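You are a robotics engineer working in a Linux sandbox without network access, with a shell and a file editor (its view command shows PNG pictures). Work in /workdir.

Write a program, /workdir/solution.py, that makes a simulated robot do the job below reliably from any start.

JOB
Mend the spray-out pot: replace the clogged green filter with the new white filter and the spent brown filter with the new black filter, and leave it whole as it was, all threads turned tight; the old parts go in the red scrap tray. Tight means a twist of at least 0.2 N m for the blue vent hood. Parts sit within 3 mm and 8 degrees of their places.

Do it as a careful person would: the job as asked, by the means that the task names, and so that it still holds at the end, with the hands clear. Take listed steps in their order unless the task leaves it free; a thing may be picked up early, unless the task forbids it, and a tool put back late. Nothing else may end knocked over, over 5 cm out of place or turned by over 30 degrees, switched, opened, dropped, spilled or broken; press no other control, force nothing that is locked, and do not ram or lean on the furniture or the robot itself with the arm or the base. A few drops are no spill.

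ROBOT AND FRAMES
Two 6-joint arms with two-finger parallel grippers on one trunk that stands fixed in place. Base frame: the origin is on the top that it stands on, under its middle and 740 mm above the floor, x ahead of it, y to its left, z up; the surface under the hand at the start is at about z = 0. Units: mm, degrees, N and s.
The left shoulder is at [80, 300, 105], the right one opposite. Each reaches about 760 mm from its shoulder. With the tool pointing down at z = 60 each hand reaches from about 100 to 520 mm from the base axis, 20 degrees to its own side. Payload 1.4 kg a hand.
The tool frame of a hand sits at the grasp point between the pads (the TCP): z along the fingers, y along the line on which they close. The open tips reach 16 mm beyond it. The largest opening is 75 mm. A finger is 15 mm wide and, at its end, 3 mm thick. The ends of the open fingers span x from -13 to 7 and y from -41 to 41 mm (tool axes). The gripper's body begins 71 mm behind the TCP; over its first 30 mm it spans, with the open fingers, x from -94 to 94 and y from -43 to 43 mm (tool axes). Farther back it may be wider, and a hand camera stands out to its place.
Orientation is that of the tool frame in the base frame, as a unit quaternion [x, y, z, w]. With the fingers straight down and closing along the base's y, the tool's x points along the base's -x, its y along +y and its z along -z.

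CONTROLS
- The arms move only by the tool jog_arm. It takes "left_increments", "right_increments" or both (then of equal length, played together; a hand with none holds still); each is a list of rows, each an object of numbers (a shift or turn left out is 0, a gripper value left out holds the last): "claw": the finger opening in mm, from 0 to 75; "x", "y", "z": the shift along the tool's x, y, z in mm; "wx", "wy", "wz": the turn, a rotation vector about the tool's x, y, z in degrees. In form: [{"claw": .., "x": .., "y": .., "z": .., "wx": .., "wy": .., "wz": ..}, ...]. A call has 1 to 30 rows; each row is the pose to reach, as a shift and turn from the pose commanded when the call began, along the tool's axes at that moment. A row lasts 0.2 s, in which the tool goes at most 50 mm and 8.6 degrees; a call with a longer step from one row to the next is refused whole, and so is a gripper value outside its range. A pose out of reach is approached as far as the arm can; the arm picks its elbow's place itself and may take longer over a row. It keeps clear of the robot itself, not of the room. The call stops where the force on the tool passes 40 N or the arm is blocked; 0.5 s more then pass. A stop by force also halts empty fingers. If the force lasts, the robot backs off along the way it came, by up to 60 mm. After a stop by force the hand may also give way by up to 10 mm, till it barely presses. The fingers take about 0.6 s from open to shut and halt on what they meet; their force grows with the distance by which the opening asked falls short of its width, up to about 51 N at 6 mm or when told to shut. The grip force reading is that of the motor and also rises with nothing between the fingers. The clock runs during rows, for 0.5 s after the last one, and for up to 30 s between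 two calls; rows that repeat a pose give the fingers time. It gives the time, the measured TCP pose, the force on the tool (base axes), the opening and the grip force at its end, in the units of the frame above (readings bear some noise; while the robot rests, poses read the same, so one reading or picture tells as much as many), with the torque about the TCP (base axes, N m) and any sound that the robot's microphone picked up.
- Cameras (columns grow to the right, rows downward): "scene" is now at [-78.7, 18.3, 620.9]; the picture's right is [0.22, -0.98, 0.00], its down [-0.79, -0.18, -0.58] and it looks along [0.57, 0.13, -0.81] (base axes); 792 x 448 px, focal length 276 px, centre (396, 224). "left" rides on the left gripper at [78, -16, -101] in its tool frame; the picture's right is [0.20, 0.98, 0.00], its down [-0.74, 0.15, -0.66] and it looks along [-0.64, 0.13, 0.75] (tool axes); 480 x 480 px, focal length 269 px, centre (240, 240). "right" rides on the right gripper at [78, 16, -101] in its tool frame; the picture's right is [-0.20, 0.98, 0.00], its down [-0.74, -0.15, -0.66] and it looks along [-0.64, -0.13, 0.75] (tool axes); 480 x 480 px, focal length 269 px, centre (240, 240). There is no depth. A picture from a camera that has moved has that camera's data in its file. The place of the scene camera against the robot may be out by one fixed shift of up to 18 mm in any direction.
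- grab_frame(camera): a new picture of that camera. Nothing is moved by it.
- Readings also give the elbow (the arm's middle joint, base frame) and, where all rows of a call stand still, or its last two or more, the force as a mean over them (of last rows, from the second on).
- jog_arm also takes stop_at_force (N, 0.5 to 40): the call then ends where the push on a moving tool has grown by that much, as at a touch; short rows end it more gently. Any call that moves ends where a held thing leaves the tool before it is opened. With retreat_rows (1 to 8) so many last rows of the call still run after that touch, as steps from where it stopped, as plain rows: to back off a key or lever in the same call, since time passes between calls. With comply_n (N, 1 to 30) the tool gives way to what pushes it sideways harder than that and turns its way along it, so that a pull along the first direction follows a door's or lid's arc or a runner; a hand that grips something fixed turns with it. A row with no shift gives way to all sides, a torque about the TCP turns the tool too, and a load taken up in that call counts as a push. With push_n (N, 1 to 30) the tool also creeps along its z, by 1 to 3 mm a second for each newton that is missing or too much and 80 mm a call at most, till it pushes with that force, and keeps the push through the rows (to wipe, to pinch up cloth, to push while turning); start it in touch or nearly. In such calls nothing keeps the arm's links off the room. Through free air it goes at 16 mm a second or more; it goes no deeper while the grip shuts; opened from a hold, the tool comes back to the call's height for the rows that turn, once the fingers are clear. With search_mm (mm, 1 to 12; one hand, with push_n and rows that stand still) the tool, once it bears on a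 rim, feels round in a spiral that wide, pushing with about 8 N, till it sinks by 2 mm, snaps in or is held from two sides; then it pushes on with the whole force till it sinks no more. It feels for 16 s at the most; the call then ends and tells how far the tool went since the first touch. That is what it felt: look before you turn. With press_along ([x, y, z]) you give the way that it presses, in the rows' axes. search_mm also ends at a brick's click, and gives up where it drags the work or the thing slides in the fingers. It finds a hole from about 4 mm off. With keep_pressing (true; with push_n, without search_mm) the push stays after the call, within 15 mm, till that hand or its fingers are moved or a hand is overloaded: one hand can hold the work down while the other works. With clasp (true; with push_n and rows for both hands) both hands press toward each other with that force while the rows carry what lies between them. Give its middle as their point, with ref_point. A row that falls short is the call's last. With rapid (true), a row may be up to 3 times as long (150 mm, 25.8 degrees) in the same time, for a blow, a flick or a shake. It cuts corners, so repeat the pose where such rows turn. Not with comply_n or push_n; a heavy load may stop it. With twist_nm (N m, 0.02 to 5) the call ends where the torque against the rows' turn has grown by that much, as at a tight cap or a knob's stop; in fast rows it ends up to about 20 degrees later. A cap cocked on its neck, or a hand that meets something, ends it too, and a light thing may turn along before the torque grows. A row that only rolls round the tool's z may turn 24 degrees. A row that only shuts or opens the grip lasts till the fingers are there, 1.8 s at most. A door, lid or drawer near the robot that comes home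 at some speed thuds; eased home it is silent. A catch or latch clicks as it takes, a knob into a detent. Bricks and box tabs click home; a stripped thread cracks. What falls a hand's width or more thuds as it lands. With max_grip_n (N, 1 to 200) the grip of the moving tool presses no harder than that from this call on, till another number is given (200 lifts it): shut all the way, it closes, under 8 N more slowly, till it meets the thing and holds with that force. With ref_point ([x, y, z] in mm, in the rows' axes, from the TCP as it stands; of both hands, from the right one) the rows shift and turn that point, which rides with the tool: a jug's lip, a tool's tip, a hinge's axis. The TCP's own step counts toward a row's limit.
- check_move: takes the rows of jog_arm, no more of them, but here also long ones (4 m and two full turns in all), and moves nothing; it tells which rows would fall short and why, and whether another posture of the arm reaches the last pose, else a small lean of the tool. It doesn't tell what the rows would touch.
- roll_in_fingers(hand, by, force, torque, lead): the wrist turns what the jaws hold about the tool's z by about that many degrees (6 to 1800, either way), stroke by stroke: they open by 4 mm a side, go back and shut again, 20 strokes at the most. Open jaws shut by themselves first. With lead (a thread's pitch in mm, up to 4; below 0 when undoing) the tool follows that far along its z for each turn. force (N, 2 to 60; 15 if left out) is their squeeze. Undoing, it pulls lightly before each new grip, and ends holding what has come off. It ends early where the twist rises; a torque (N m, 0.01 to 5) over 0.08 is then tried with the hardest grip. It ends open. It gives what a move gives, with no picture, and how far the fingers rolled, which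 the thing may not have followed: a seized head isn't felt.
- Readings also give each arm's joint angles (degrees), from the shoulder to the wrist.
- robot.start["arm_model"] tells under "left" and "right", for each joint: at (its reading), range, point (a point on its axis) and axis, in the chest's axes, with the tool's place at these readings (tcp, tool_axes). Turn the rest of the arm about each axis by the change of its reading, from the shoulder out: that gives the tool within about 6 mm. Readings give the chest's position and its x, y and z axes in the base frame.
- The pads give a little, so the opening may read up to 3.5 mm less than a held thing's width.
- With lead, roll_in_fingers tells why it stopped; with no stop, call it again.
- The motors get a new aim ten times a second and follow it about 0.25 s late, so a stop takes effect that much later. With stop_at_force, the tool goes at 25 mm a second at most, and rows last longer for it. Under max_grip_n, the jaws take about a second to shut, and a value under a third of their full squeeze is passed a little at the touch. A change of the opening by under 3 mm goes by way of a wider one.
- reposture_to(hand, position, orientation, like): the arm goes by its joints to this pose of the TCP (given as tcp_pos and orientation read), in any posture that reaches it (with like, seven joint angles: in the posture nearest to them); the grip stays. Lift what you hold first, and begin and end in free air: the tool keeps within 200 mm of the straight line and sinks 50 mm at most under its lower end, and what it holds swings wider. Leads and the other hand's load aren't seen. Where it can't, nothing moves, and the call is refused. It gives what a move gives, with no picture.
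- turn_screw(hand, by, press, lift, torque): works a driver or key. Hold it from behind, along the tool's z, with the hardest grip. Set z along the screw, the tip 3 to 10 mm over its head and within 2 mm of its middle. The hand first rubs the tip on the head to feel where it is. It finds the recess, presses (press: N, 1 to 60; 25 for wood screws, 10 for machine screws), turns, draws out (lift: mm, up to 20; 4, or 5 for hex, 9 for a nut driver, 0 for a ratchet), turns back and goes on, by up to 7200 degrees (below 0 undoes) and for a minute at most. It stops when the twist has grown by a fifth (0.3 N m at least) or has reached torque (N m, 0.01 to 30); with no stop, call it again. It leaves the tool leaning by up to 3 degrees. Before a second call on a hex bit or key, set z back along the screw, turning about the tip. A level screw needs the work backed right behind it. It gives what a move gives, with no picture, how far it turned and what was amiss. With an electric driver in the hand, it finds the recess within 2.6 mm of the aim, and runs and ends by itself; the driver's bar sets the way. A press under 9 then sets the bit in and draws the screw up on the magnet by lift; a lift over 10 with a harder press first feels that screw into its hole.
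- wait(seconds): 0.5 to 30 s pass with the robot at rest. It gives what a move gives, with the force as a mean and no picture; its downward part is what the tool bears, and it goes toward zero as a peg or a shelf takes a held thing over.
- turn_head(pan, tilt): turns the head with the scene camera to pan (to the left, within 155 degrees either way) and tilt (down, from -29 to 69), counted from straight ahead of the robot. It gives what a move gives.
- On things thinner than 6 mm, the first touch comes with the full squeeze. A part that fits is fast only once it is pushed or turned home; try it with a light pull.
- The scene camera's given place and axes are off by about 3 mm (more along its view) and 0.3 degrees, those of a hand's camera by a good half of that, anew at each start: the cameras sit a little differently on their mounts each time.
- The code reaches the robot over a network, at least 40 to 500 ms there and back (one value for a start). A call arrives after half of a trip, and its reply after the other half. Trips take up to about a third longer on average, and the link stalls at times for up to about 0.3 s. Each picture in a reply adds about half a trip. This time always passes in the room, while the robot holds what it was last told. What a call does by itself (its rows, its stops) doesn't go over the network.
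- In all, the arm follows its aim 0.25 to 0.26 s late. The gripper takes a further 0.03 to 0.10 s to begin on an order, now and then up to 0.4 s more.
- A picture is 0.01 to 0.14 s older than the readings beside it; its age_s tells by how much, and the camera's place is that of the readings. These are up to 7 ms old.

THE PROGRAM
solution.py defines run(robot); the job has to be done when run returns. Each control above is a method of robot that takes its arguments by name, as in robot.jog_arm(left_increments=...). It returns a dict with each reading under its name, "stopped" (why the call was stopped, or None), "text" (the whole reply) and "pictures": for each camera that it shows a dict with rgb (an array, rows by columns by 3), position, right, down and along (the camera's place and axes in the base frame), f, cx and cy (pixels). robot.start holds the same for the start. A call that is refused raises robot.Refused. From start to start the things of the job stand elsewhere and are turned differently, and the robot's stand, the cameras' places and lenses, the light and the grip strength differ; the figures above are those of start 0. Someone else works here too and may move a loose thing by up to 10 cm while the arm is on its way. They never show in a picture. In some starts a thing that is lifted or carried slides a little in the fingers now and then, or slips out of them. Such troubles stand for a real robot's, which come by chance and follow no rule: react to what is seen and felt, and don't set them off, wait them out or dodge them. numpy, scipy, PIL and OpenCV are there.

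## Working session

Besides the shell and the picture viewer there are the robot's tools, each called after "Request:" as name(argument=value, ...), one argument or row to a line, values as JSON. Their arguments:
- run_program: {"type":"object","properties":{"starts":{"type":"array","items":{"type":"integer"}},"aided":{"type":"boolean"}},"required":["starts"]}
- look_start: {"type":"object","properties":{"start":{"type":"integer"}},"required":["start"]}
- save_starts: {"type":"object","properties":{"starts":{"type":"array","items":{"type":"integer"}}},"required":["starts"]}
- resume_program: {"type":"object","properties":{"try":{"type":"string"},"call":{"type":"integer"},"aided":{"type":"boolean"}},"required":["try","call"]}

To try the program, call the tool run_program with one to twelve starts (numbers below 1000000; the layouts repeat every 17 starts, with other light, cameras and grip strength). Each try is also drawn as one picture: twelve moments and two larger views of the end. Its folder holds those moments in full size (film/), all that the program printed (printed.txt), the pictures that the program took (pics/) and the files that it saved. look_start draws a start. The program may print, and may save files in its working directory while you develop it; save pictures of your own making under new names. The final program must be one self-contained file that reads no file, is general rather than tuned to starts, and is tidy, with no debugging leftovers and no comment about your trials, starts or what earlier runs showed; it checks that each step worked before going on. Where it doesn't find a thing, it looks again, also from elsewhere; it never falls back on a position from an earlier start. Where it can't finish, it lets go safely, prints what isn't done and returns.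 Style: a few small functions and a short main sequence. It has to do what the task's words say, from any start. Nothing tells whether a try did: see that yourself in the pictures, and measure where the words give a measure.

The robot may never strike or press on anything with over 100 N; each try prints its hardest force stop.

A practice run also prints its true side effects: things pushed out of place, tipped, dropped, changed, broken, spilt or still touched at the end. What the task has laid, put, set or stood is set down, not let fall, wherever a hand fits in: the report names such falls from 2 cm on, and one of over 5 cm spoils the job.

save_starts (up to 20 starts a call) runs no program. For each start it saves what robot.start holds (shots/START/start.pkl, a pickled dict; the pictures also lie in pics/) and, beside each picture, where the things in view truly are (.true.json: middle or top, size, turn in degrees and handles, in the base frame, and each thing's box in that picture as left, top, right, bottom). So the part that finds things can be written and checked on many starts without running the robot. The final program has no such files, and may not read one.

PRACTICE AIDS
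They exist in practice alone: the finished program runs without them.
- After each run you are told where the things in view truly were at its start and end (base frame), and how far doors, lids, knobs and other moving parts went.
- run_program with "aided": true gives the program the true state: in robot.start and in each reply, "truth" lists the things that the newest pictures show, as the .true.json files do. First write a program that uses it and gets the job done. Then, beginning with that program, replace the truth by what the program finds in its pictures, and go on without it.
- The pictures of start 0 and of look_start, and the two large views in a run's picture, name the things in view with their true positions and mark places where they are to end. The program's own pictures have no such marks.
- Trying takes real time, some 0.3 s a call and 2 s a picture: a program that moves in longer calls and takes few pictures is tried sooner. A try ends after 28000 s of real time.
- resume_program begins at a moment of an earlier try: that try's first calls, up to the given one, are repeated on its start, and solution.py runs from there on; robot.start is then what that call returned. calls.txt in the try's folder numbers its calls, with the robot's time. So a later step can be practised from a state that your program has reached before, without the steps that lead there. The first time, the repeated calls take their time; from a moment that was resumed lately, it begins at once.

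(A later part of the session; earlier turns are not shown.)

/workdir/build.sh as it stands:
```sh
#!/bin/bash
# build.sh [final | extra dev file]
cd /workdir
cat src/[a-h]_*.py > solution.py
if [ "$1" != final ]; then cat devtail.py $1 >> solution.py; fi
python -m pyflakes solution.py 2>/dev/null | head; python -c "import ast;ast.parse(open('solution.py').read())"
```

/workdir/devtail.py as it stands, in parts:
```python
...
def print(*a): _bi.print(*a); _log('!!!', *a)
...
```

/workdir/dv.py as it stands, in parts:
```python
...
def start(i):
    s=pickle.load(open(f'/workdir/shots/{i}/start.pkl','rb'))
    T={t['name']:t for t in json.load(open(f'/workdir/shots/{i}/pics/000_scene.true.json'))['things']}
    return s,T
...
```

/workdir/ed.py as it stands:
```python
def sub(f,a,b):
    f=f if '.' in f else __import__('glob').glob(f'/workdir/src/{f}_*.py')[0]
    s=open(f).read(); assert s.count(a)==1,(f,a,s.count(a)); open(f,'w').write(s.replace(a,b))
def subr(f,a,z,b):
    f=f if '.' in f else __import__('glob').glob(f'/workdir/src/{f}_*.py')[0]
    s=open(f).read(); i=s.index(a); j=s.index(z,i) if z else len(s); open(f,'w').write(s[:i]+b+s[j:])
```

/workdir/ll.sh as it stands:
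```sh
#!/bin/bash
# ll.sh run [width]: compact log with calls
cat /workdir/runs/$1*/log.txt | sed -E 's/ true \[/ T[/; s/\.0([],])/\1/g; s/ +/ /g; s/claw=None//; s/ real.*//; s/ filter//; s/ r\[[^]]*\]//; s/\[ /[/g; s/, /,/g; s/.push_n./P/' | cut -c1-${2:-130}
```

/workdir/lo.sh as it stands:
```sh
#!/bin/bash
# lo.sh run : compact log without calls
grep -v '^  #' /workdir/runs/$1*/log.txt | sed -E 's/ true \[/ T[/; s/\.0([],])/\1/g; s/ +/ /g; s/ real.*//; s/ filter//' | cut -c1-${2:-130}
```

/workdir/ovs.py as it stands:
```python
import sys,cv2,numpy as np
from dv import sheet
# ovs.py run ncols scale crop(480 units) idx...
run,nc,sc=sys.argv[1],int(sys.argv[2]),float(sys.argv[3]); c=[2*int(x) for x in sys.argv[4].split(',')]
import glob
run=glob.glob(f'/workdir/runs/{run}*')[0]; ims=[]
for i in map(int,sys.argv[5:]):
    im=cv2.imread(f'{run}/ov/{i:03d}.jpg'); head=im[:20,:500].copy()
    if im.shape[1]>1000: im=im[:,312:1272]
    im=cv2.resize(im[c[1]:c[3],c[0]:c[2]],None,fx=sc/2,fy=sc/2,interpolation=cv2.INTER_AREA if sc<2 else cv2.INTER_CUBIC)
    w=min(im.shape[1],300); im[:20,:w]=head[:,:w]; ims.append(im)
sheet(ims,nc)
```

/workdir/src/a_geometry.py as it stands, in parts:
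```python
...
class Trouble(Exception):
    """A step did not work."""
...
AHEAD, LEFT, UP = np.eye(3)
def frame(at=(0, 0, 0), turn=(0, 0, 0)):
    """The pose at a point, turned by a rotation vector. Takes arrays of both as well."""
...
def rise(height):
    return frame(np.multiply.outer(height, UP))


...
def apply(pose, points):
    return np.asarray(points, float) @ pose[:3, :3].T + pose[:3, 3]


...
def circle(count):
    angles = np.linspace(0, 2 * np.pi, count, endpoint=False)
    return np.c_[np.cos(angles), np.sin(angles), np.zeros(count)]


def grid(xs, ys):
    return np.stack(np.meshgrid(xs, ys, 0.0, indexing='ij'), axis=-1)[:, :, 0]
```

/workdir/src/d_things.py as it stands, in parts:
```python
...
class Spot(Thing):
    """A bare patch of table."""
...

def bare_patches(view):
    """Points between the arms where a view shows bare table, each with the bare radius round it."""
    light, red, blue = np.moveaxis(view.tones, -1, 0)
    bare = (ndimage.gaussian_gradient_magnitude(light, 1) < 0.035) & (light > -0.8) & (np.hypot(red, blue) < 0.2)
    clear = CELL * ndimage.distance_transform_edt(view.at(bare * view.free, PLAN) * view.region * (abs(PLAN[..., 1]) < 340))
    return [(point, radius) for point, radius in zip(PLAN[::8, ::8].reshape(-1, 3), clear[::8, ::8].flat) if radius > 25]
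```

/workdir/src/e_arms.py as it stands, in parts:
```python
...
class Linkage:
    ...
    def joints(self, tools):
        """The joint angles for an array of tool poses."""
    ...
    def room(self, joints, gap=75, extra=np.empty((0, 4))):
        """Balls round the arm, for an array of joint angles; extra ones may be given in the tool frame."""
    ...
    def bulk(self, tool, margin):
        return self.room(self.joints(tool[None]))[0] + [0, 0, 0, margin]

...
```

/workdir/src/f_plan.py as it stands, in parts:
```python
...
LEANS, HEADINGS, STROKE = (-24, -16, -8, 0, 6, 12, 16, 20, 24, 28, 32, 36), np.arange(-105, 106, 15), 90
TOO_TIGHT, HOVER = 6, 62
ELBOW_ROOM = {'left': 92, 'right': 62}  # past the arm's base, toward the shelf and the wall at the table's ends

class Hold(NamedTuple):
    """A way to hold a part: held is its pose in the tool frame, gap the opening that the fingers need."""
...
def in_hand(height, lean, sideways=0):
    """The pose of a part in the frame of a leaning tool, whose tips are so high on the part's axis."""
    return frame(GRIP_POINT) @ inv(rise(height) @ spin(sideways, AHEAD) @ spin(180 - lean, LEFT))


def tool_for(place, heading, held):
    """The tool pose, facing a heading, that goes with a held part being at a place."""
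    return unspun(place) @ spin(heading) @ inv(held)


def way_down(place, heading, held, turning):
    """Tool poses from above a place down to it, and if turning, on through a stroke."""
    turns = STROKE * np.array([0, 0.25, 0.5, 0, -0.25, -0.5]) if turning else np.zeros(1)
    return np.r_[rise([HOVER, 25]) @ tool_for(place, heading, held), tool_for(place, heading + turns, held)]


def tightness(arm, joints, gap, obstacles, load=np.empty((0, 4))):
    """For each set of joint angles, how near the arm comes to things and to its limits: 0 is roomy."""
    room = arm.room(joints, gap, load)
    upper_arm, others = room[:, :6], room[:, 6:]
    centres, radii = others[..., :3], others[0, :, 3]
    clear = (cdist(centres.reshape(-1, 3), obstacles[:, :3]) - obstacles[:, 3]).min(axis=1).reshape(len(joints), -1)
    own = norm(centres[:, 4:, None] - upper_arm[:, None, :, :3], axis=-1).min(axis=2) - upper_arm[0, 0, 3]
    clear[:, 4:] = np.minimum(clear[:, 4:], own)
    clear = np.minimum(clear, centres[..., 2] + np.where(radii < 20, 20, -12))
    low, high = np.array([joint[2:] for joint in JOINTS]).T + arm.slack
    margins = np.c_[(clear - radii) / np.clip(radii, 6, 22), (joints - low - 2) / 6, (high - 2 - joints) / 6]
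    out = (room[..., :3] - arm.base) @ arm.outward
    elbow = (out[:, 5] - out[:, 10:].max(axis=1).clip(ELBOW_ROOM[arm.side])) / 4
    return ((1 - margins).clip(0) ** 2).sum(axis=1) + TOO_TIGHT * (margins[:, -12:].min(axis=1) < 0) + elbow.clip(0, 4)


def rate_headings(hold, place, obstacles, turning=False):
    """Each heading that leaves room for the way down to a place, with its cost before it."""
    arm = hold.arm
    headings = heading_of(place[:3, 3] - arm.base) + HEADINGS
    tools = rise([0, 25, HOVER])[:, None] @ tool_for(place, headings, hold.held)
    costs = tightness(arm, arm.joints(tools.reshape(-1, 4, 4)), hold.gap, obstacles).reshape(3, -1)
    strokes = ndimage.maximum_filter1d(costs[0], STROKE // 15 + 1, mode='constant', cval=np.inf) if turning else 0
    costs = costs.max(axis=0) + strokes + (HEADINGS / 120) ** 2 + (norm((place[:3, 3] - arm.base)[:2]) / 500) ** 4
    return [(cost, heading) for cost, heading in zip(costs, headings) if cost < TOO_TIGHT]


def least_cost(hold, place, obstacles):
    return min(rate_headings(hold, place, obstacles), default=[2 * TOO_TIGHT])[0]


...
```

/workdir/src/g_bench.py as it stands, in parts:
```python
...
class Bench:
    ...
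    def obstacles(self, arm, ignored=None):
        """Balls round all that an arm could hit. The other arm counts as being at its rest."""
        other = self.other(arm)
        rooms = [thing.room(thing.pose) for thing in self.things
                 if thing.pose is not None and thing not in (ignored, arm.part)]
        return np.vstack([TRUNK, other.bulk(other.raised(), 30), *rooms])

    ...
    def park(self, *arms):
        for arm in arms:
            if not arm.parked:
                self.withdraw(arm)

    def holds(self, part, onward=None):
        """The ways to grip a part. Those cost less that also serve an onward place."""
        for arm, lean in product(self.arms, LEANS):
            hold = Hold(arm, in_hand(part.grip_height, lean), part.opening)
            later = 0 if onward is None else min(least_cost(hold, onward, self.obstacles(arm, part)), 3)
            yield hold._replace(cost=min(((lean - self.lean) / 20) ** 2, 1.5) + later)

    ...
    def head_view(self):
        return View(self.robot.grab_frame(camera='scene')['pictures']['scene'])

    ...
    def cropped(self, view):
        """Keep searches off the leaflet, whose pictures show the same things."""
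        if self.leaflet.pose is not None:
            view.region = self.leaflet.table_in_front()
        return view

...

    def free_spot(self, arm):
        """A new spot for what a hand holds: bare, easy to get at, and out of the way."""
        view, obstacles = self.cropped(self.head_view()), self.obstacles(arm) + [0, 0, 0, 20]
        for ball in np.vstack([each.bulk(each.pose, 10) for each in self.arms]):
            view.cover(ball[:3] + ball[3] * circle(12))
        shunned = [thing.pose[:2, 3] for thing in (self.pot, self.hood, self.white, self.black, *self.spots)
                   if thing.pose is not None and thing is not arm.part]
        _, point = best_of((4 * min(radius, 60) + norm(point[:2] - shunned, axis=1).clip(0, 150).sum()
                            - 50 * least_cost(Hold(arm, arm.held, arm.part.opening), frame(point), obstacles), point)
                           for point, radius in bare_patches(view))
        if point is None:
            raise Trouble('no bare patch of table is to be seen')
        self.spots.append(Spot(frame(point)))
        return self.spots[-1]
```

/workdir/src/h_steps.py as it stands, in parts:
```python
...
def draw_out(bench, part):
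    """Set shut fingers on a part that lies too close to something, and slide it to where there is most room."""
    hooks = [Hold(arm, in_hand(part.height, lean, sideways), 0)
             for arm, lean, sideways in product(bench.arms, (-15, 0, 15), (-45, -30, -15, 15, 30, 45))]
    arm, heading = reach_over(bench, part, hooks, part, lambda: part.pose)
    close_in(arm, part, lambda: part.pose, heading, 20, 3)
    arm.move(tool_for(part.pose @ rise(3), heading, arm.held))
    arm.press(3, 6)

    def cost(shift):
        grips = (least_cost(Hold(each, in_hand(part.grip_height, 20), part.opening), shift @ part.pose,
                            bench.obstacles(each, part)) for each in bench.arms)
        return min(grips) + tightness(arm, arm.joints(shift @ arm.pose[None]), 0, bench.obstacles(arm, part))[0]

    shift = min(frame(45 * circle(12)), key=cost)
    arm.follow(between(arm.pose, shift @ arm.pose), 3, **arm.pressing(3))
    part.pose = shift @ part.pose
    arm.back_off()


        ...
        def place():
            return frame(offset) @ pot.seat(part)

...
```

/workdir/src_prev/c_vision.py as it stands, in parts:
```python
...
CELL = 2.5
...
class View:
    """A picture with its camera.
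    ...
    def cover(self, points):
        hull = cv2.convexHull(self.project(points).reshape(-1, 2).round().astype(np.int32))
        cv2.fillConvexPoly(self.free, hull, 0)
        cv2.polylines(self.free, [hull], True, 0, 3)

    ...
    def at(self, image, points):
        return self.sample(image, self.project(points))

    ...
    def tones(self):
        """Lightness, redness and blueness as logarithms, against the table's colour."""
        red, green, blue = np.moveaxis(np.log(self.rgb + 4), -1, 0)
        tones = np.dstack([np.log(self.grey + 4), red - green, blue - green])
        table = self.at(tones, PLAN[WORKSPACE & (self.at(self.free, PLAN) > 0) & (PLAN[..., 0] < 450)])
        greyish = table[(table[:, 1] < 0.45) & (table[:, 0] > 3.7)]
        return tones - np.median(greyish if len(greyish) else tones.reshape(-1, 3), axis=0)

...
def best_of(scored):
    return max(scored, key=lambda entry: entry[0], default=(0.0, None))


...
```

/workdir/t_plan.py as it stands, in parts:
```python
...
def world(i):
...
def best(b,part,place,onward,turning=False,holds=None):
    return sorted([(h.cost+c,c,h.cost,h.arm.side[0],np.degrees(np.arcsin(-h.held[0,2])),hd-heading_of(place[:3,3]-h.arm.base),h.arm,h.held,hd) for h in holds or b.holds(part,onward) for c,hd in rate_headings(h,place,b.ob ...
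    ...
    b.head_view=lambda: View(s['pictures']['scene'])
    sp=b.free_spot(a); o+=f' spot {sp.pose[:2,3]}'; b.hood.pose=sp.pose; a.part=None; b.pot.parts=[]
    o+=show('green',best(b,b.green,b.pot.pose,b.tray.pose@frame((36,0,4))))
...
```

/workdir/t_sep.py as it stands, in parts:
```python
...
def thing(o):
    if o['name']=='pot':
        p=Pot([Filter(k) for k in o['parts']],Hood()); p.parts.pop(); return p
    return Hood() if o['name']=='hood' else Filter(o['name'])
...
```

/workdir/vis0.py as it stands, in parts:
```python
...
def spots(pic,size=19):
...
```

```bash
cd /workdir && ./ll.sh 030_start424 170 | awk '/bring \[.black/{f=1} f' | grep -v "check " | head -150
```

```text
== bring ['black','pot'] #168
== pick_up ['black'] #168
== draw_out ['black'] #168
 #169 t321 r n8  p[269. -299.6 210. ] e[-1. 0.4 -0. ] F[1.5,-0.2,3] T[-0.01,0.04,0.09] g55.2 
 #170 t322 l n2 claw=0 p[270.1 300.2 210.5] e[0.7 0.4 -0.8] F[0.1,-0.4,0.5] T[0,0,-0.02] g0.0 
 #172 t328 l n23  p[130.2 213.6 92.2] e[-0.4 -0.1 0.7] F[-0.4,-0.8,1.1] T[0.01,0.06,-0.03] g0.0 
 approach left lean 0 side 45 heading -34 rel 15 to [130.4 218.6 3.1]
 v43 #173 black m=0.73 [120.6 209.2 7. ] t[-8. 14.4] h-2 tones [-173. 4. 2.] rim -89
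 #175 t332 l n4  p[125.2 204.5 51.7] e[2. 0.1 -1.6] F[-1,-0.5,1.5] T[0.06,-0.03,0] g0.0 
 v44 #176 black m=0.70 [122.5 208.1 7.4] t[-7.9 14.7] h-2 tones [-172. 3. 5.] rim -74
 #177 t333 l n2  p[125.6 203.9 37.8] e[-0.4 0.2 1.3] F[-0.7,0.2,1.8] T[0.03,-0.04,0.03] g0.0 
 #178 t335 l n7  {P: 3} p[124.9 205.5 32.3] e[-0.7 1.6 -5.5] F[0,0.3,-1.3] T[-0.01,0.02,0.01] g0.0 
 #180 t342 l n16  {P: 3} p[122.7 186.7 32.3] e[-2.2 26.2 -0. ] F[-1,-6.6,11.2] T[-0.07,-0.07,0] g0.0 fell short
 STOP fell short None
 #182 t347 l n8  p[125.4 170.3 71. ] e[2.7 -16.4 -24.3] F[0.2,-0.3,1.2] T[0.04,-0.01,0] g0.0 fell short
 STOP fell short None
 #183 t349 l n4  p[125.8 169.3 93.2] e[0.4 -1. -2.1] F[-0.2,0.4,-1.8] T[-0.04,-0.05,-0.01] g0.0 
 #184 t355 l n23  p[269.4 302.9 210.9] e[-0.6 2.9 0.9] F[0,-0.9,1.9] T[0.01,0.06,0.08] g0.0 
 #185 t356 r n2 claw=64 p[269.9 -299.3 210.5] e[0.9 0.3 0.5] F[-1.4,-0.8,-1.7] T[0.05,-0.01,0.03] g64.2 
 #187 t361 r n19  p[130.1 157.8 88.5] e[2. -1.5 0.9] F[-1.2,-4.7,-1.4] T[-0.05,0,-0.06] g64.2 
 approach right lean 36 side 0 heading 97 rel 15 to [122.5 163.1 7.4]
 v45 #188 black m=0.78 [116.6 189.7 6.7] t[-6.2 12.1] h-2 tones [-129. 1. 6.] rim -53
 #191 t369 r n19  p[273.1 -298. 209.8] e[3. 2. -0.2] F[2.4,0.4,2.3] T[0.03,-0.01,0.04] g64.2 
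 #192 t370 l n2 claw=64 p[269.3 303.7 210.2] e[-0.1 0.8 -0.7] F[-0.9,-0.7,-0.8] T[0.04,0.02,0.06] g64.2 
 #194 t376 l n20  p[121.9 185.3 90.3] e[0.2 -1.6 2.8] F[-0.7,-0.5,1.5] T[0.06,-0.03,0.01] g64.2 
 approach left lean -16 side 0 heading -78 rel -15 to [116.6 189.7 6.7]
 v46 #195 black m=0.59 [123.7 183.1 5. ] t[-7.7 16.6] h-2 tones [-124. 1. 3.] rim -20
 #197 t380 l n4  p[129. 180.6 42.2] e[-1.3 -0.1 -1.3] F[0.1,-0.3,0.9] T[0.06,0,0.05] g64.2 
 v47 #198 black m=0.65 [126.1 184.7 4.6] t[-6.6 13.9] h-2 tones [-82. -1. 6.] rim 9
 #199 t381 l n2  p[131.5 180.6 24.7] e[-0.2 -1.3 1.4] F[1.5,-1.3,6.8] T[-0.05,-0.2,-0.07] g63.9 
 v48 #200 black m=0.66 [126. 185.2 4.6] t[-6.2 13.7] h-2 tones [-80. 0. 5.] rim 5
 #201 t384 l n2 claw=0 {'max_grip_n': 15} p[132. 180.5 23.1] e[0.5 -0.1 -1.6] F[0.4,-0.4,-0.2] T[0,-0.01,-0.06] g42.1 
 held black at [-0. -0. 0.] lean 16.0 side -0.0
 #202 t386 l n8  p[133.2 180.5 84.1] e[1.2 -0. -1.4] F[-0.8,0.8,-1.4] T[-0.07,-0.04,-0.03] g42.1 
== put_down ['pot'] #202
!!! there is no room for a hand with the black
== free_hands [] #202
== put_down ['free spot'] #203
!!! there is no room for a hand with the black
== free_hands [] #203
== put_down ['free spot'] #204
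 #206 t393 l n18  p[225.3 18.8 81.6] e[0.5 0.1 0.5] F[-2.2,5,-0.6] T[-0.05,0,0] g42.1 
 approach left lean -16 side -0 heading -15 rel 45 to [220. 20. 0.]
 v51 #207 held black m=0.66 [218. 21. 63.] t[0.1 -0.7] h-16 tones [-56. -3. 10.] rim 35
 held black at [2.9 0.1 0.2] lean 16.1 side -0.2
 #209 t394 l n1  p[225.2 18.8 81.3] e[0.4 0.1 0.2] F[-3.1,2.7,-0.8] T[0,-0.04,-0.06] g42.1 
 approach left lean -16 side -0 heading -15 rel 45 to [220. 20. 0.]
 v52 #210 held black m=0.67 [217.8 20.8 62.3] t[-0.4 -0.6] h-15 tones [-52. -4. 10.] rim 35
 held black at [2.7 -0.1 0.6] lean 16.6 side 0.5
 #212 t396 l n3  p[226.8 17.9 48.1] e[-0.8 0. -0.8] F[-0.3,0.2,1.2] T[0.05,0.05,-0.01] g42.1 
 #213 t402 l n27  {P: 4} p[223.8 18. 20.6] e[-3. 0.1 -27.5] F[1,0.5,6] T[-0.11,-0.01,-0.01] g42.1 
 #214 t405 l n15  {P: 4} p[223.6 18. 20.5] e[-0.2 -0. -0.1] F[-0.5,0.4,5.8] T[-0.09,-0.03,-0.01] g42.1 
 #215 t406 l n2 claw=55.0 p[225.4 18. 21.2] e[1.8 -0. -3.3] F[0.8,-1.3,1.1] T[-0.03,0.08,-0.01] g55.2 
 #216 t408 l n8  p[226.6 17.9 77.1] e[1.2 -0.1 -3.8] F[0.7,-0.5,-1.4] T[0.03,-0.05,0.01] g55.0 
 v53 #217 black m=0.66 [214.4 17. 3.9] t[-5. 1.7] h-14 tones [-86. -2. 9.] rim 3
== bring ['black','pot'] #217
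== pick_up ['black'] #217
 #218 t413 l n18  p[267.1 298.6 210.2] e[-2.9 -1.4 0.2] F[1.4,-0.3,3.6] T[0.01,0.02,-0.01] g55.2 
 #220 t418 r n21  p[217.4 20.1 86.5] e[3.6 1.8 0.5] F[-2.3,-4.4,-0.4] T[0.03,-0.01,0.07] g64.2 
 approach right lean 12 side 0 heading 19 rel -45 to [214.4 17. 3.9]
 v54 #221 black m=0.61 [208.7 17. -2.7] t[-0.1 0.2] h-14 tones [-112. 2. 5.] rim -24
 #223 t426 r n17  p[205.3 15.7 80.8] e[-2.5 -0.6 1.5] F[-0.1,-1.1,1.8] T[-0.03,0.05,0.05] g64.2 
 approach right lean 12 side 0 heading 35 rel -30 to [208.7 17. -2.7]
 v55 #224 black m=0.67 [209.2 18.8 -1.6] t[0.5 0.2] h-14 tones [-154. 2. 3.] rim -69
 #226 t430 r n4  p[200.7 43.5 54.8] e[-7.6 25.6 16.4] F[-0.3,-4.9,5.4] T[0,0.05,0.01] g63.7 stopped in row 4 (right hand): the force on the tool passed its limit at 40 N 
 TEXT stops so far: 1,the hardest at 40 N
 STOP stopped in row 4 (right hand): the force on the tool passed its limit at 40 N (the readings are from after the stop); the commanded pose is now the measured one sto
!!! the black is not where it was
== free_hands [] #226
 #227 t432 r n2 claw=75 p[200.4 45.5 56.9] e[-0.3 2. 2.1] F[0.7,0.9,8.5] T[-0.26,0.06,0] g74.5 
 TEXT stops so far: 1,the hardest at 40 N
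 #228 t433 r n3  p[199.2 32.8 75.6] e[-1.2 -12.7 -4.8] F[-2.1,-4.1,0.1] T[0.15,-0.01,-0.06] g74.8 
 TEXT stops so far: 1,the hardest at 40 N
== bring ['black','pot'] #228
== pick_up ['black'] #228
 #229 t435 r n2 claw=64 p[199.3 33.6 77.7] e[0.1 0.7 2. ] F[-0.5,-4.7,3.3] T[0.03,-0.05,-0.05] g66.0 
 TEXT stops so far: 1,the hardest at 40 N
 #231 t437 r n1  p[208.3 22.7 79.4] e[-0. 4.7 -1. ] F[-2.3,-4.7,0.4] T[-0.02,-0.07,-0.04] g64.6 
 TEXT stops so far: 1,the hardest at 40 N
 approach right lean 12 side 0 heading 35 rel -30 to [209.2 18.8 -1.6]
 v56 #232 black m=0.67 [208.8 18.9 -1.2] t[-0.2 0.4] h-14 tones [-154. 3. 3.] rim -60
 #234 t445 r n17  p[210.4 24.7 81.2] e[1.3 5.7 0.3] F[0.1,-1.7,0.4] T[0.04,0.04,0.06] g64.6 
 TEXT stops so far: 1,the hardest at 40 N
 approach right lean 6 side 0 heading 20 rel -45 to [208.8 18.9 -1.2]
 v57 #235 black m=0.60 [208.2 18.6 -1.9] t[0.4 0. ] h-14 tones [-129. 2. 6.] rim -39
 #238 t452 r n4  p[204.5 37.8 49.3] e[-3.8 19.4 11.1] F[-1.5,-3.4,3.3] T[0.01,-0.03,0] g64.6 fell short
 TEXT stops so far: 1,the hardest at 40 N
 STOP fell short None
!!! the black is not where it was
== free_hands [] #238
 #239 t453 r n2 claw=75 p[204.1 40.7 50.5] e[-0.4 2.9 1.3] F[0.3,-0.5,4.5] T[-0.11,0.04,-0.01] g74.5 
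 TEXT stops so far: 1,the hardest at 40 N
 #240 t454 r n4  p[203.6 31.7 75.4] e[-0.5 -9. -4.8] F[1.1,-3.1,0.6] T[0.13,0.07,-0.01] g75.0 
 TEXT stops so far: 1,the hardest at 40 N
== bring ['black','pot'] #240
== pick_up ['black'] #240
 #241 t456 r n2 claw=64 p[205.8 31.1 76. ] e[2.3 -0.6 0.7] F[-0.2,-5.8,-0.5] T[0.21,0.05,0.06] g64.4 
 TEXT stops so far: 1,the hardest at 40 N
 #243 t458 r n3  p[205.2 22. 80.1] e[-2. 4.2 0. ] F[2.3,1.6,4.2] T[-0.19,0.09,-0.04] g63.9 
 TEXT stops so far: 1,the hardest at 40 N
 approach right lean 12 side 0 heading 35 rel -30 to [208.2 18.6 -1.9]
 v58 #244 black m=0.64 [208. 19.7 -1.2] t[0.4 0.2] h-14 tones [-155. 3. 3.] rim -65
 #245 t465 r n20  p[273.7 -296.6 203.6] e[3.7 3.4 -6.4] F[2.1,0.4,2.1] T[0.01,0,0.07] g63.9 
 TEXT stops so far: 1,the hardest at 40 N
 #246 t466 l n2 claw=64 p[266.9 298.7 209.9] e[-0.2 0.1 -0.3] F[0.2,-1.2,-0.9] T[0.02,0.02,-0.03] g64.2 
 TEXT stops so far: 1,the hardest at 40 N
 #248 t470 l n17  p[206.6 25.8 79.6] e[-0. 0. 0.3] F[0,0.6,2] T[0.06,0,0.06] g64.2 
 TEXT stops so far: 1,the hardest at 40 N
 approach left lean 36 side 0 heading -77 rel -15 to [208. 19.7 -1.2]
 v59 #249 black m=0.71 [221.7 13.8 1.4] t[-0. -1.1] h-14 tones [-71. -2. 9.] rim 0
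 #251 t474 l n4  p[220. 20.5 39.8] e[0.1 0.4 0.1] F[-0.3,-0.9,1.7] T[0.02,0.06,0.03] g64.2 
 TEXT stops so far: 1,the hardest at 40 N
 v60 #252 black m=0.57 [221.7 16.2 2.2] t[0.2 -1. ] h-14 tones [-120. 2. 5.] rim -14
 #253 t475 l n2  p[221. 14.2 28.6] e[1.1 -8.3 7.9] F[-5.4,15.7,16.8] T[-2.49,-0.65,-0.09] g64.2 
 TEXT stops so far: 1,the hardest at 40 N
 v61 #254 black m=0.57 [219.2 18.7 -1.8] t[1.9 -0.7] h-14 tones [-137. -2. 11.] rim -39
 #255 t477 l n2  p[222.6 8.4 32.6] e[5. -16. 15.8] F[-3.8,12.9,10.8] T[-1.53,-0.32,-0.02] g64.2 stopped in row 2 (left hand): the force on the tool passed its limit at 40
 TEXT stops so far: 2,the hardest at 40 N
 STOP stopped in row 2 (left hand): the force on the tool passed its limit at 40 N (the readings are from after the stop); the commanded pose is now the measured one stop
!!! the black is not where it was
== free_hands [] #255
 #256 t478 l n2 claw=75 p[224.7 8.1 32.6] e[2.1 -0.3 -0. ] F[-1.4,12.2,9.2] T[-1.68,-0.16,-0.05] g74.8 
 TEXT stops so far: 2,the hardest at 40 N
 #257 t480 l n7  p[222.1 10.8 75.3] e[-2.6 2.7 -6.4] F[0.7,-0.6,-2.8] T[-0.07,0.01,-0.06] g75.0 
 TEXT stops so far: 2,the hardest at 40 N
== bring ['black','pot'] #257
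== pick_up ['black'] #257
 #258 t481 l n1  p[222.5 10.3 82.2] e[0.4 -0.5 0.5] F[0.2,0.4,-2.5] T[-0.03,-0.03,0] g75.0 
 TEXT stops so far: 2,the hardest at 40 N
 #259 t486 l n18  p[269.7 299.7 211.9] e[-0.3 -0.3 1.9] F[-0.9,0.7,1.9] T[0.02,0.06,0.04] g75.0 
 TEXT stops so far: 2,the hardest at 40 N
 #261 t491 r n21  p[218.6 18.8 81.8] e[0.8 1.2 1.5] F[-1.1,-0.3,1.4] T[-0.04,0,0.07] g63.9 
 TEXT stops so far: 2,the hardest at 40 N
 approach right lean 12 side 0 heading 18 rel -45 to [219.2 18.7 -1.8]
 v62 #262 black m=0.63 [208.8 18.4 -2.1] t[-0.1 0.2] h-15 tones [-149. 1. 4.] rim -57
 #264 t496 r n3  p[208.1 16.7 78.4] e[0.3 -1. -1.6] F[-0.4,-0.7,1.3] T[-0.02,0,-0.02] g63.9 
 TEXT stops so far: 2,the hardest at 40 N
 approach right lean 12 side 0 heading 35 rel -30 to [208.8 18.4 -2.1]
 v63 #265 black m=0.63 [207.5 19.3 -1.2] t[0.2 0.3] h-15 tones [-162. 3. 3.] rim -64
 #267 t500 r n4  p[206.3 17.7 40.5] e[-0.3 -0.8 1.7] F[-0.7,-1.7,0.8] T[-0.01,0,-0.03] g63.9 
 TEXT stops so far: 2,the hardest at 40 N
 v64 #268 black m=0.66 [206.6 18.9 -0.2] t[0.3 0.6] h-15 tones [-162. 4. 4.] rim -77
 #269 t501 r n2  p[205.3 18.9 20.3] e[-0.5 0.8 0.5] F[0.7,-0.7,1.8] T[-0.05,0.02,-0.05] g63.9 
 TEXT stops so far: 2,the hardest at 40 N
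 v65 #270 black m=0.70 [206.8 18.3 -0.3] t[-0.1 0.7] h-15 tones [-162. 3. 4.] rim -88
 #271 t504 r n2 claw=0 {'max_grip_n': 15} p[205.2 19.1 19.4] e[-0.1 0.2 -0.9] F[0.5,-0.5,0.7] T[0.02,-0.01,0.02] g41.9 
 TEXT stops so far: 2,the hardest at 40 N
 held black at [-0. 0. 0.] lean 12.0 side 0.0
 #272 t506 r n8  p[205.8 19.2 76.9] e[0.6 0.1 -3.9] F[0.3,-0.5,-2.4] T[0.02,0.02,-0.04] g41.9 
 TEXT stops so far: 2,the hardest at 40 N
```

```bash
cd /workdir && export OMP_NUM_THREADS=1 OPENBLAS_NUM_THREADS=1; ./lo.sh 030_start424 | grep -E "pot m=|slack" | sed -n 28,40p; cat > t_tmp.py <<'E'
from t_plan import *
np.set_printoptions(precision=1,suppress=True,linewidth=200)
b,s=world(16)
b.pot.parts=[b.white]; b.white.pose=b.pot.pose; b.hood.pose=frame((113,-124,0))
pose=b.black.pose=frame((211,18,0))
for c in best(b,b.black,pose,b.pot.pose@rise(16))[:8]: print('%.1f %.1f %.1f %s %.0f %.0f'%c[:6])
for a,lean,hd in ((b.arms[1],12,35),(b.arms[1],6,20),(b.arms[0],36,-77)):
    t=way_down(pose,hd,in_hand(7,lean),False); j=a.joints(t); o=b.obstacles(a,b.black)
    print(a.side,lean,hd,tightness(a,j,64,o))
    r=a.room(j,64)[:,6:]
    for k in range(3):
        d=cdist(r[k,:,:3],o[:,:3])-o[:,3]-r[k,:,3:]
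        for i in np.argsort(d.min(1))[:3]: print('   ',k,'ball',i,r[k,i],'obst',o[d[i].argmin()],d[i].min().round())
E
python t_tmp.py; python ovs.py 030_start424 3 0.5 0,0,960,960 54 55 59 60 61 63
```

```text
 slack right [-0. 1. 0.2 2.3 2. -0.7] pot [ 250.9 -135.9 105.3] t[ 0.3 -0.7] h-70
 v74 #303 pot m=0.59 [ 250. -135.9 105.9] t[ 0.4 -0.8] h-70 
 v75 #305 pot m=0.59 [ 250. -136.3 105.9] t[ 0.4 -1. ] h-70 
 v76 #311 pot m=0.63 [ 250.5 -135.9 106.5] t[ 0.3 -0.3] h-69 
 v77 #315 pot m=0.60 [ 251.5 -136.8 106.2] t[ 0.3 -0.2] h-69 
 slack right [-0. 1. 0.2 2.4 2. -0.7] pot [ 251.3 -137. 106.2] t[ 0.2 -0.2] h-69
 v78 #318 pot m=0.59 [ 250.2 -137.1 106.4] t[ 0.4 -0.4] h-68 
 v79 #320 pot m=0.59 [ 248.7 -136.6 106.5] t[ 0.4 -0.3] h-69 
 v92 #393 pot m=0.58 [ 248.2 -137.2 106. ] t[ 0.3 -0.1] h-71 
8.2 3.7 4.5 l -24 -105
8.3 3.8 4.5 l -24 -90
8.4 4.4 4.0 r 0 -30
8.5 4.0 4.5 l -16 -105
8.6 5.1 3.5 r 6 -30
8.7 5.3 3.5 r 6 -15
8.8 4.8 4.0 r 0 -45
8.8 4.3 4.5 l -8 75
right 12 35 [4.6 5.9 5.9]
    0 ball 20 [244.1 -12.5 127.3  22. ] obst [220.  -21.2 130.   20. ] -16.0
    0 ball 6 [227.4  29.5 188.8  52. ] obst [217.  -13.7 138.   20. ] -5.0
    0 ball 19 [233.1 -11.7  90.7  10. ] obst [222.7 -27.6 118.   11. ] 12.0
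    1 ball 6 [227.4  29.5 151.8  52. ] obst [217.  -13.7 138.   20. ] -25.0
    1 ball 5 [164.9 -14.3 135.6  28. ] obst [217.  -13.7 138.   20. ] 4.0
    1 ball 20 [244.1 -12.5  90.3  22. ] obst [222.7 -27.6 118.   11. ] 5.0
    2 ball 6 [227.4  29.5 126.8  52. ] obst [217.  -13.7 138.   20. ] -26.0
    2 ball 7 [217.1  22.3 190.6  42. ] obst [217.  -13.7 138.   20. ] 2.0
    2 ball 5 [164.9 -14.3 110.6  28. ] obst [220.  -21.2 130.   20. ] 11.0
right 6 20 [5.1 5.4 4.7]
    0 ball 20 [240.7 -18.  125.9  22. ] obst [220.  -21.2 130.   20. ] -21.0
    0 ball 6 [241.5  29.1 186.   52. ] obst [217.  -13.7 138.   20. ] -3.0
    0 ball 19 [226.7 -15.6  90.5  10. ] obst [222.7 -27.6 118.   11. ] 9.0
    1 ball 6 [241.5  29.1 149.   52. ] obst [217.  -13.7 138.   20. ] -21.0
    1 ball 20 [240.7 -18.   88.9  22. ] obst [222.7 -27.6 118.   11. ] 3.0
    1 ball 5 [168.6   2.6 140.9  28. ] obst [217.  -13.7 138.   20. ] 3.0
    2 ball 6 [241.5  29.1 124.   52. ] obst [217.  -13.7 138.   20. ] -21.0
    2 ball 7 [236.   27.1 188.8  42. ] obst [217.  -13.7 138.   20. ] 6.0
    2 ball 5 [168.6   2.6 115.9  28. ] obst [217.  -13.7 138.   20. ] 8.0
left 36 -77 [0.5 5.  6.6]
    0 ball 6 [204.2  47.6 186.6  52. ] obst [217.  -13.7 138.   20. ] 7.0
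    0 ball 9 [187.3   9.7 197.1  30. ] obst [217.  -13.7 138.   20. ] 20.0
    0 ball 8 [236.   20.9 197.1  30. ] obst [217.  -13.7 138.   20. ] 21.0
    1 ball 6 [204.2  47.6 149.6  52. ] obst [217.  -13.7 138.   20. ] -8.0
    1 ball 9 [187.3   9.7 160.1  30. ] obst [217.  -13.7 138.   20. ] -6.0
    1 ball 8 [236.   20.9 160.1  30. ] obst [217.  -13.7 138.   20. ] -5.0
    2 ball 9 [187.3   9.7 135.1  30. ] obst [217.  -13.7 138.   20. ] -12.0
    2 ball 8 [236.   20.9 135.1  30. ] obst [217.  -13.7 138.   20. ] -10.0
    2 ball 6 [204.2  47.6 124.6  52. ] obst [217.  -13.7 138.   20. ] -8.0
```

View /workdir/pics/z.png

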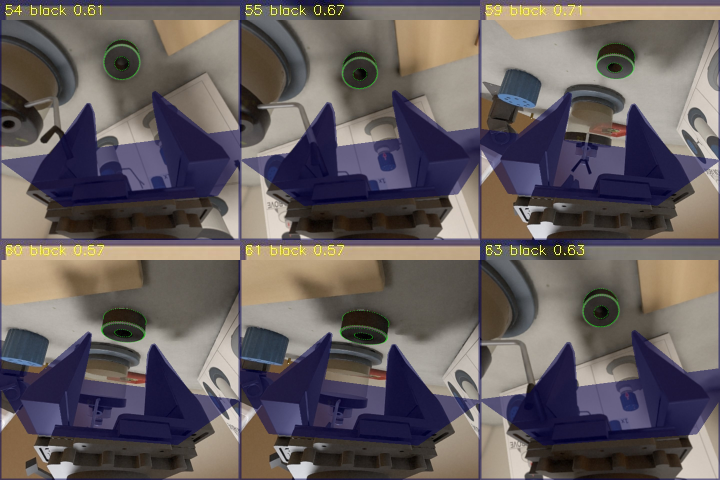

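```bash
cd /workdir && export OMP_NUM_THREADS=1 OPENBLAS_NUM_THREADS=1; python - <<'E'
from ed import *
subr('f',"    margins = np.c_[(clear","\n\ndef rate_headings",'''    margins = np.c_[(clear - radii) / np.clip(radii, 6, 22), (joints - low - 2) / 6, (high - 2 - joints) / 6]
    barred = ((clear - radii).min(axis=1) < -OVERLAP) | (margins[:, -12:].min(axis=1) < 0)
    out = (room[..., :3] - arm.base) @ arm.outward
    elbow = (out[:, 5] - out[:, 10:].max(axis=1).clip(ELBOW_ROOM[arm.side])) / 4
    return ((1 - margins).clip(0) ** 2).sum(axis=1) + TOO_TIGHT * barred + elbow.clip(0, 4)
''')
sub('f',"TOO_TIGHT, HOVER = 6, 62\n","TOO_TIGHT, HOVER, OVERLAP = 6, 62, 6  # OVERLAP: by how much the balls round things are too large\n")
E
sed -i 's/TOO_TIGHT, HOVER, OVERLAP = 6, 62, 6 /TOO_TIGHT, HOVER, OVERLAP = 6, 62, 6 /' src/f_plan.py
cp o2.txt o1.txt; python t_plan.py > o2.txt 2>&1; diff <(sed 's/ [0-9]*s$//' o1.txt) <(sed 's/ [0-9]*s$//' o2.txt) | grep '^>'
cat > t_tmp.py <<'E'
from t_plan import *
np.set_printoptions(precision=1,suppress=True,linewidth=200)
b,s=world(16)
b.pot.parts=[b.white]; b.white.pose=b.pot.pose; b.hood.pose=frame((113,-124,0)); b.black.pose=None
def ch(c): return '.' if c>=6 else str(int(c))
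ys=np.arange(300,-341,-20)
O=[b.obstacles(a) for a in b.arms]
t=time.time()
for x in range(400,39,-20):
    o=''
    for lean in (-24,-16): o+=''.join(ch(least_cost(Hold(b.arms[0],in_hand(7,lean),64),frame((x,y,0)),O[0])) for y in ys)+'  '
    o+=''.join(ch(min(least_cost(Hold(a,in_hand(7,lean),64),frame((x,y,0)),oo) for a,oo in zip(b.arms,O) for lean in (20,32))) for y in ys)
    print('%3d'%x,o)
print(time.time()-t)
E
python t_tmp.py
```

```text
400 .................................  .................................  ..................100000000000000
380 .................................  .................................  .................5000000000001000
360 .................................  .................................  5................1011100000001000
340 .................................  .................................  24..............412..520000000000
320 .................................  .................................  2...............14.....2000000000
300 .................................  .................................  3..............32.......100000000
280 .................................  .................................  1.............5.........200000000
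260 .................................  .................................  02...........3..........200000000
240 .................................  .............4...................  00.........21...........100000000
220 ...........12....................  ..325......2.....................  001.......401...........100000000
200 42221...3000112..................  21101....21011...................  0004....100002.........4000000000
180 .110125510000113.................  2100125.1000001..................  23112420000000.....22.42000001110
160 .1001101000000134................  20012100000000012....5...........  ....400000000003310243110001.....
140 .4222200000001234................  ..54.2000000000013...............  .....2000000000000003.00103......
120 ......100000024..................  ......10000000011................  ......100000000000000411.........
100 .....21000002....................  .....200000000014................  ......100000000000003415.........
 80 ......0000001....................  ......0000000012.................  ......1000000001111131155........
 60 ......1000113........55..........  ......1000013....3..333..........  ......30000002...33212213........
 40 .......0011......................  .......0001........3223..........  .......200013......22012.........
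26.920353412628174
```

```bash
cd /workdir && export OMP_NUM_THREADS=1 OPENBLAS_NUM_THREADS=1; cat > t_tmp.py <<'E'
from t_plan import *
np.set_printoptions(precision=2,suppress=True,linewidth=200)
import glob
for i in sorted(int(p.split('/')[1]) for p in glob.glob('shots/*/start.pkl'))[::3]:
    s,T=start(i)
    if 'filter board' not in T: continue
    v=View(s['pictures']['scene']); t=T['filter board']
    P=apply(frame(t['centre'],t['yaw']*UP),grid(np.linspace(-50,50,9),np.linspace(-20,30,7)).reshape(-1,3))
    g=ndimage.gaussian_gradient_magnitude(v.tones[...,0],1)
    tr=T['red scrap tray']; Q=apply(frame(tr['centre'],tr['yaw']*UP),grid(np.linspace(-50,50,9),np.linspace(-20,30,7)).reshape(-1,3))
    print(i,t.get('size'),np.median(v.at(v.tones,P),0),np.percentile(v.at(g,P),[25,50,75]),'tray',np.median(v.at(v.tones,Q),0))
E
python t_tmp.py
```

```text
0 [170.0, 130.0, 14.0] [ 0.05  0.17 -0.28] [0.01 0.02 0.03] tray [-0.31  0.83 -0.09]
3 [170.0, 130.0, 14.0] [ 0.02  0.18 -0.3 ] [0.01 0.01 0.02] tray [-0.31  0.83 -0.1 ]
6 [170.0, 130.0, 14.0] [ 0.02  0.17 -0.3 ] [0.01 0.02 0.03] tray [-0.48  0.88 -0.12]
9 [170.0, 130.0, 14.0] [ 0.09  0.19 -0.3 ] [0.01 0.01 0.02] tray [-0.27  0.78 -0.06]
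12 [170.0, 130.0, 14.0] [ 0.01  0.17 -0.3 ] [0.01 0.01 0.02] tray [-0.36  0.85 -0.11]
15 [170.0, 130.0, 14.0] [ 0.07  0.19 -0.31] [0.01 0.01 0.02] tray [-0.37  0.83 -0.09]
18 [170.0, 130.0, 14.0] [ 0.06  0.19 -0.3 ] [0.01 0.01 0.02] tray [-0.32  0.82 -0.08]
21 [170.0, 130.0, 14.0] [ 0.05  0.17 -0.3 ] [0.01 0.02 0.03] tray [-0.3   0.81 -0.08]
24 [170.0, 130.0, 14.0] [ 0.07  0.18 -0.29] [0.01 0.01 0.02] tray [-0.34  0.83 -0.08]
27 [170.0, 130.0, 14.0] [ 0.08  0.16 -0.28] [0.01 0.02 0.02] tray [-0.33  0.83 -0.1 ]
30 [170.0, 130.0, 14.0] [ 0.11  0.18 -0.29] [0.01 0.02 0.03] tray [-0.28  0.82 -0.08]
```

```bash
cd /workdir && export OMP_NUM_THREADS=1 OPENBLAS_NUM_THREADS=1; python - <<'E'
from ed import *
subr('d',"def bare_patches(view):","    clear = CELL",'''def bare_patches(view):
    """Points between the arms where a view shows bare table or board, each with the bare radius round it."""
    light, red, blue = np.moveaxis(view.tones, -1, 0)
    even = np.maximum(*(ndimage.gaussian_gradient_magnitude(tone, 1) for tone in (light, blue))) < 0.04
    bare = even & (light > -0.8) & (np.hypot(red, blue) < 0.45)
''')
subr('g',"    def free_spot(self, arm):","",'''    def grip_cost(self, part, place):
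        """How hard it would be to pick a part up from a place."""
        return min(least_cost(Hold(arm, in_hand(part.grip_height, lean), part.opening), place, self.obstacles(arm, part))
                   for arm in self.arms for lean in (20, 32))

    def spots_for(self, arm):
        """Bare spots for what a hand holds, with their merit: wide, out of the way and easy to get at."""
        view, part, obstacles = self.cropped(self.head_view()), arm.part, self.obstacles(arm) + [0, 0, 0, 15]
        for ball in np.vstack([each.bulk(each.pose, 10) for each in self.arms]):
            view.cover(ball[:3] + ball[3] * circle(12))
        shunned = [thing.pose[:2, 3] for thing in (self.pot, self.hood, self.white, self.black, *self.spots)
                   if thing.pose is not None and thing is not part]
        for point, radius in bare_patches(view):
            cost = least_cost(Hold(arm, arm.held, part.opening), frame(point), obstacles)
            if cost < TOO_TIGHT:
                cost += self.grip_cost(part, frame(point))
                yield 4 * min(radius, 60) + norm(point[:2] - shunned, axis=1).clip(0, 150).sum() - 100 * cost, cost, point

    def free_spot(self, arm):
        """A new spot for what a hand holds. If no easy one is in sight, the arms get out of the way."""
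        for limit in (2, 2 * TOO_TIGHT):
            _, point = best_of((merit, point) for merit, cost, point in self.spots_for(arm) if cost < limit)
            if point is not None:
                self.spots.append(Spot(frame(point)))
                return self.spots[-1]
            self.park(*self.arms)
        raise Trouble('no bare patch of table is in reach')
''')
subr('h',"    def cost(shift):","    shift = min(",'''    def cost(shift):
        """A part that leans on something slides downhill only."""
        uphill = max(0, -shift[:2, 3] @ part.pose[:2, 2])
        on_the_way = tightness(arm, arm.joints(shift @ arm.pose[None]), 0, bench.obstacles(arm, part))[0]
        return bench.grip_cost(part, shift @ part.pose) + on_the_way + uphill

''')
sub('t_plan.py',"    sp=b.free_spot(a);","    b.park=lambda *x: print('PARK',end=' ')\n    sp=b.free_spot(a);")
E
cp o2.txt o1.txt; python t_plan.py > o2.txt 2>&1; cat o2.txt
cat > t_tmp.py <<'E'
from t_plan import *
np.set_printoptions(precision=1,suppress=True,linewidth=200)
b,s=world(16)
b.pot.parts=[b.white]; b.white.pose=b.pot.pose; b.hood.pose=frame((113,-124,0)); part=b.black
pose=part.pose=frame((123,207.5,5),(-9.3,13.5,0))
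hooks = [Hold(arm, in_hand(16, lean, sideways), 0) for arm, lean, sideways in product(b.arms, (-15, 0, 15), (-45, -30, -15, 15, 30, 45))]
for c in best(b,b.black,pose,None,holds=hooks)[:4]:
    arm,h,hd=c[6:]; t=tool_for(pose,hd,h); print('%.1f %.1f %.1f %s %.0f %.0f'%c[:6])
    for shift in frame(45*circle(12)):
        print('   ',(shift@pose)[:2,3],'%.1f %.1f %.1f'%(b.grip_cost(part,shift@pose),tightness(arm, arm.joints(shift @ t[None]), 0, b.obstacles(arm, part))[0],max(0, -shift[:2, 3] @ part.pose[:2, 2])))
E
python t_tmp.py | head -28
```

```text
 0 | hood 0.2+0.0 r 20 0 spot [140. -80.] | green 0.2+0.1 r 20 0 | white 0.1+0.4 l 20 0 | black 0.1+0.4 l 20 0 8s
 1 | hood 0.4+0.0 r 20 0 spot [ 180. -100.] | green 0.5+0.1 r 20 15 | white 0.2+0.5 l 20 0 | black 0.2+0.5 l 20 0 7s
 2 | hood 1.5+0.0 l 16 -15 spot [300.  40.] | green 0.6+0.2 r 24 0 | white 0.2+0.4 l 16 0 | black 0.1+0.7 l 16 30 4s
 3 | hood 0.1+0.0 r 20 0 spot [120. 100.] | green 0.1+0.3 r 20 0 | white 0.1+0.3 l 20 0 | black 0.2+0.3 l 20 0 5s
 4 | hood 0.3+0.0 r 20 0 spot [120. -80.] | green 0.3+0.2 r 20 0 | white 0.3+0.4 r 24 -45 | black 0.1+0.7 l 24 15 8s
 5 | hood 0.3+0.0 r 20 0 spot [ 220. -120.] | green 0.3+0.1 r 20 0 | white 0.2+0.3 r 20 0 | black 0.2+1.3 l 32 0 11s
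 6 | hood 0.0+0.0 r 20 0 spot [100.  80.] | green 0.0+0.1 r 20 0 | white 0.6+0.0 r 20 -30 | black 0.6+0.1 r 16 30 5s
 7 | hood 0.2+0.0 r 20 0 spot [120. -80.] | green 0.2+0.2 r 16 0 | white 0.1+0.3 l 20 15 | black 0.2+0.3 l 20 0 7s
 8 | hood 0.2+0.0 r 20 0 spot [120. -80.] | green 0.2+0.2 r 20 0 | white 0.4+0.4 l 20 0 | black 0.1+0.4 l 20 30 6s
 9 | hood 0.2+0.0 r 20 0 spot [100. -80.] | green 0.2+0.1 r 20 0 | white 0.2+0.2 l 20 0 | black 0.1+0.2 l 20 45 5s
10 | hood 0.3+0.0 r 20 0 spot [ 180. -100.] | green 0.3+0.1 r 20 0 | white 0.2+0.5 l 20 45 | black 0.7+0.9 l 32 -75 8s
11 | hood 0.1+0.0 r 20 0 spot [100.  80.] | green 0.1+0.1 r 20 0 | white 0.2+0.3 l 20 0 | black 0.5+0.3 l 16 60 4s
12 | hood 0.1+0.0 r 20 0 spot [340.  20.] | green 0.1+0.2 r 20 15 | white 0.1+0.6 l 20 0 | black 0.5+0.1 r 20 0 6s
13 | hood 0.1+0.0 r 20 0 spot [ 100. -120.] | green 0.2+0.2 r 20 15 | white 0.3+0.4 l 16 30 | black 0.3+4.5 l -16 45 5s
14 | hood 0.4+0.0 l 20 0 spot [120.  80.] | green 0.5+0.3 r 20 15 | white 0.3+0.4 l 20 0 | black 0.1+0.4 l 20 0 9s
15 | hood 0.1+0.0 r 20 0 spot [100. 100.] | green 0.1+0.1 r 20 0 | white 0.3+0.8 l 32 -15 | black 0.2+0.4 l 20 0 5s
16 | hood 0.1+0.0 r 20 0 spot [ 100. -120.] | green 0.1+0.3 r 20 0 | white 0.4+0.1 r 20 0 | black 2.8+4.0 l 0 45 5s
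0.2 0.2 0.0 l 0 15
    [168.  207.5] 12.0 1.6 0.0
    [162. 230.] 1.2 10.3 0.0
    [145.5 246.5] 4.0 16.5 0.0
    [123.  252.5] 12.0 28.7 0.0
    [100.5 246.5] 12.0 43.2 0.0
    [ 84. 230.] 12.0 114.0 5.5
    [ 78.  207.5] 12.0 71.8 10.5
    [ 84. 185.] 12.0 1.9 12.7
    [100.5 168.5] 5.8 0.0 11.5
    [123.  162.5] 1.3 0.0 7.2
    [145.5 168.5] 1.1 0.7 1.0
    [162. 185.] 5.3 1.5 0.0
0.4 0.4 0.0 l -11 0
    [168.  207.5] 12.0 2.7 0.0
    [162. 230.] 1.2 9.9 0.0
    [145.5 246.5] 4.0 14.4 0.0
    [123.  252.5] 12.0 25.9 0.0
    [100.5 246.5] 12.0 44.2 0.0
    [ 84. 230.] 12.0 114.4 5.5
    [ 78.  207.5] 12.0 71.2 10.5
    [ 84. 185.] 12.0 1.9 12.7
    [100.5 168.5] 5.8 0.0 11.5
    [123.  162.5] 1.3 0.0 7.2
    [145.5 168.5] 1.1 1.1 1.0
    [162. 185.] 5.3 9.0 0.0
0.4 0.4 0.0 l 13 45
    [168.  207.5] 12.0 14.7 0.0
```

```bash
cd /workdir; ./build.sh; python -c "print([(s, s%17) for s in (475,492,509,526,404)])"
```

```text
[(475, 16), (492, 16), (509, 16), (526, 16), (404, 13)]
```

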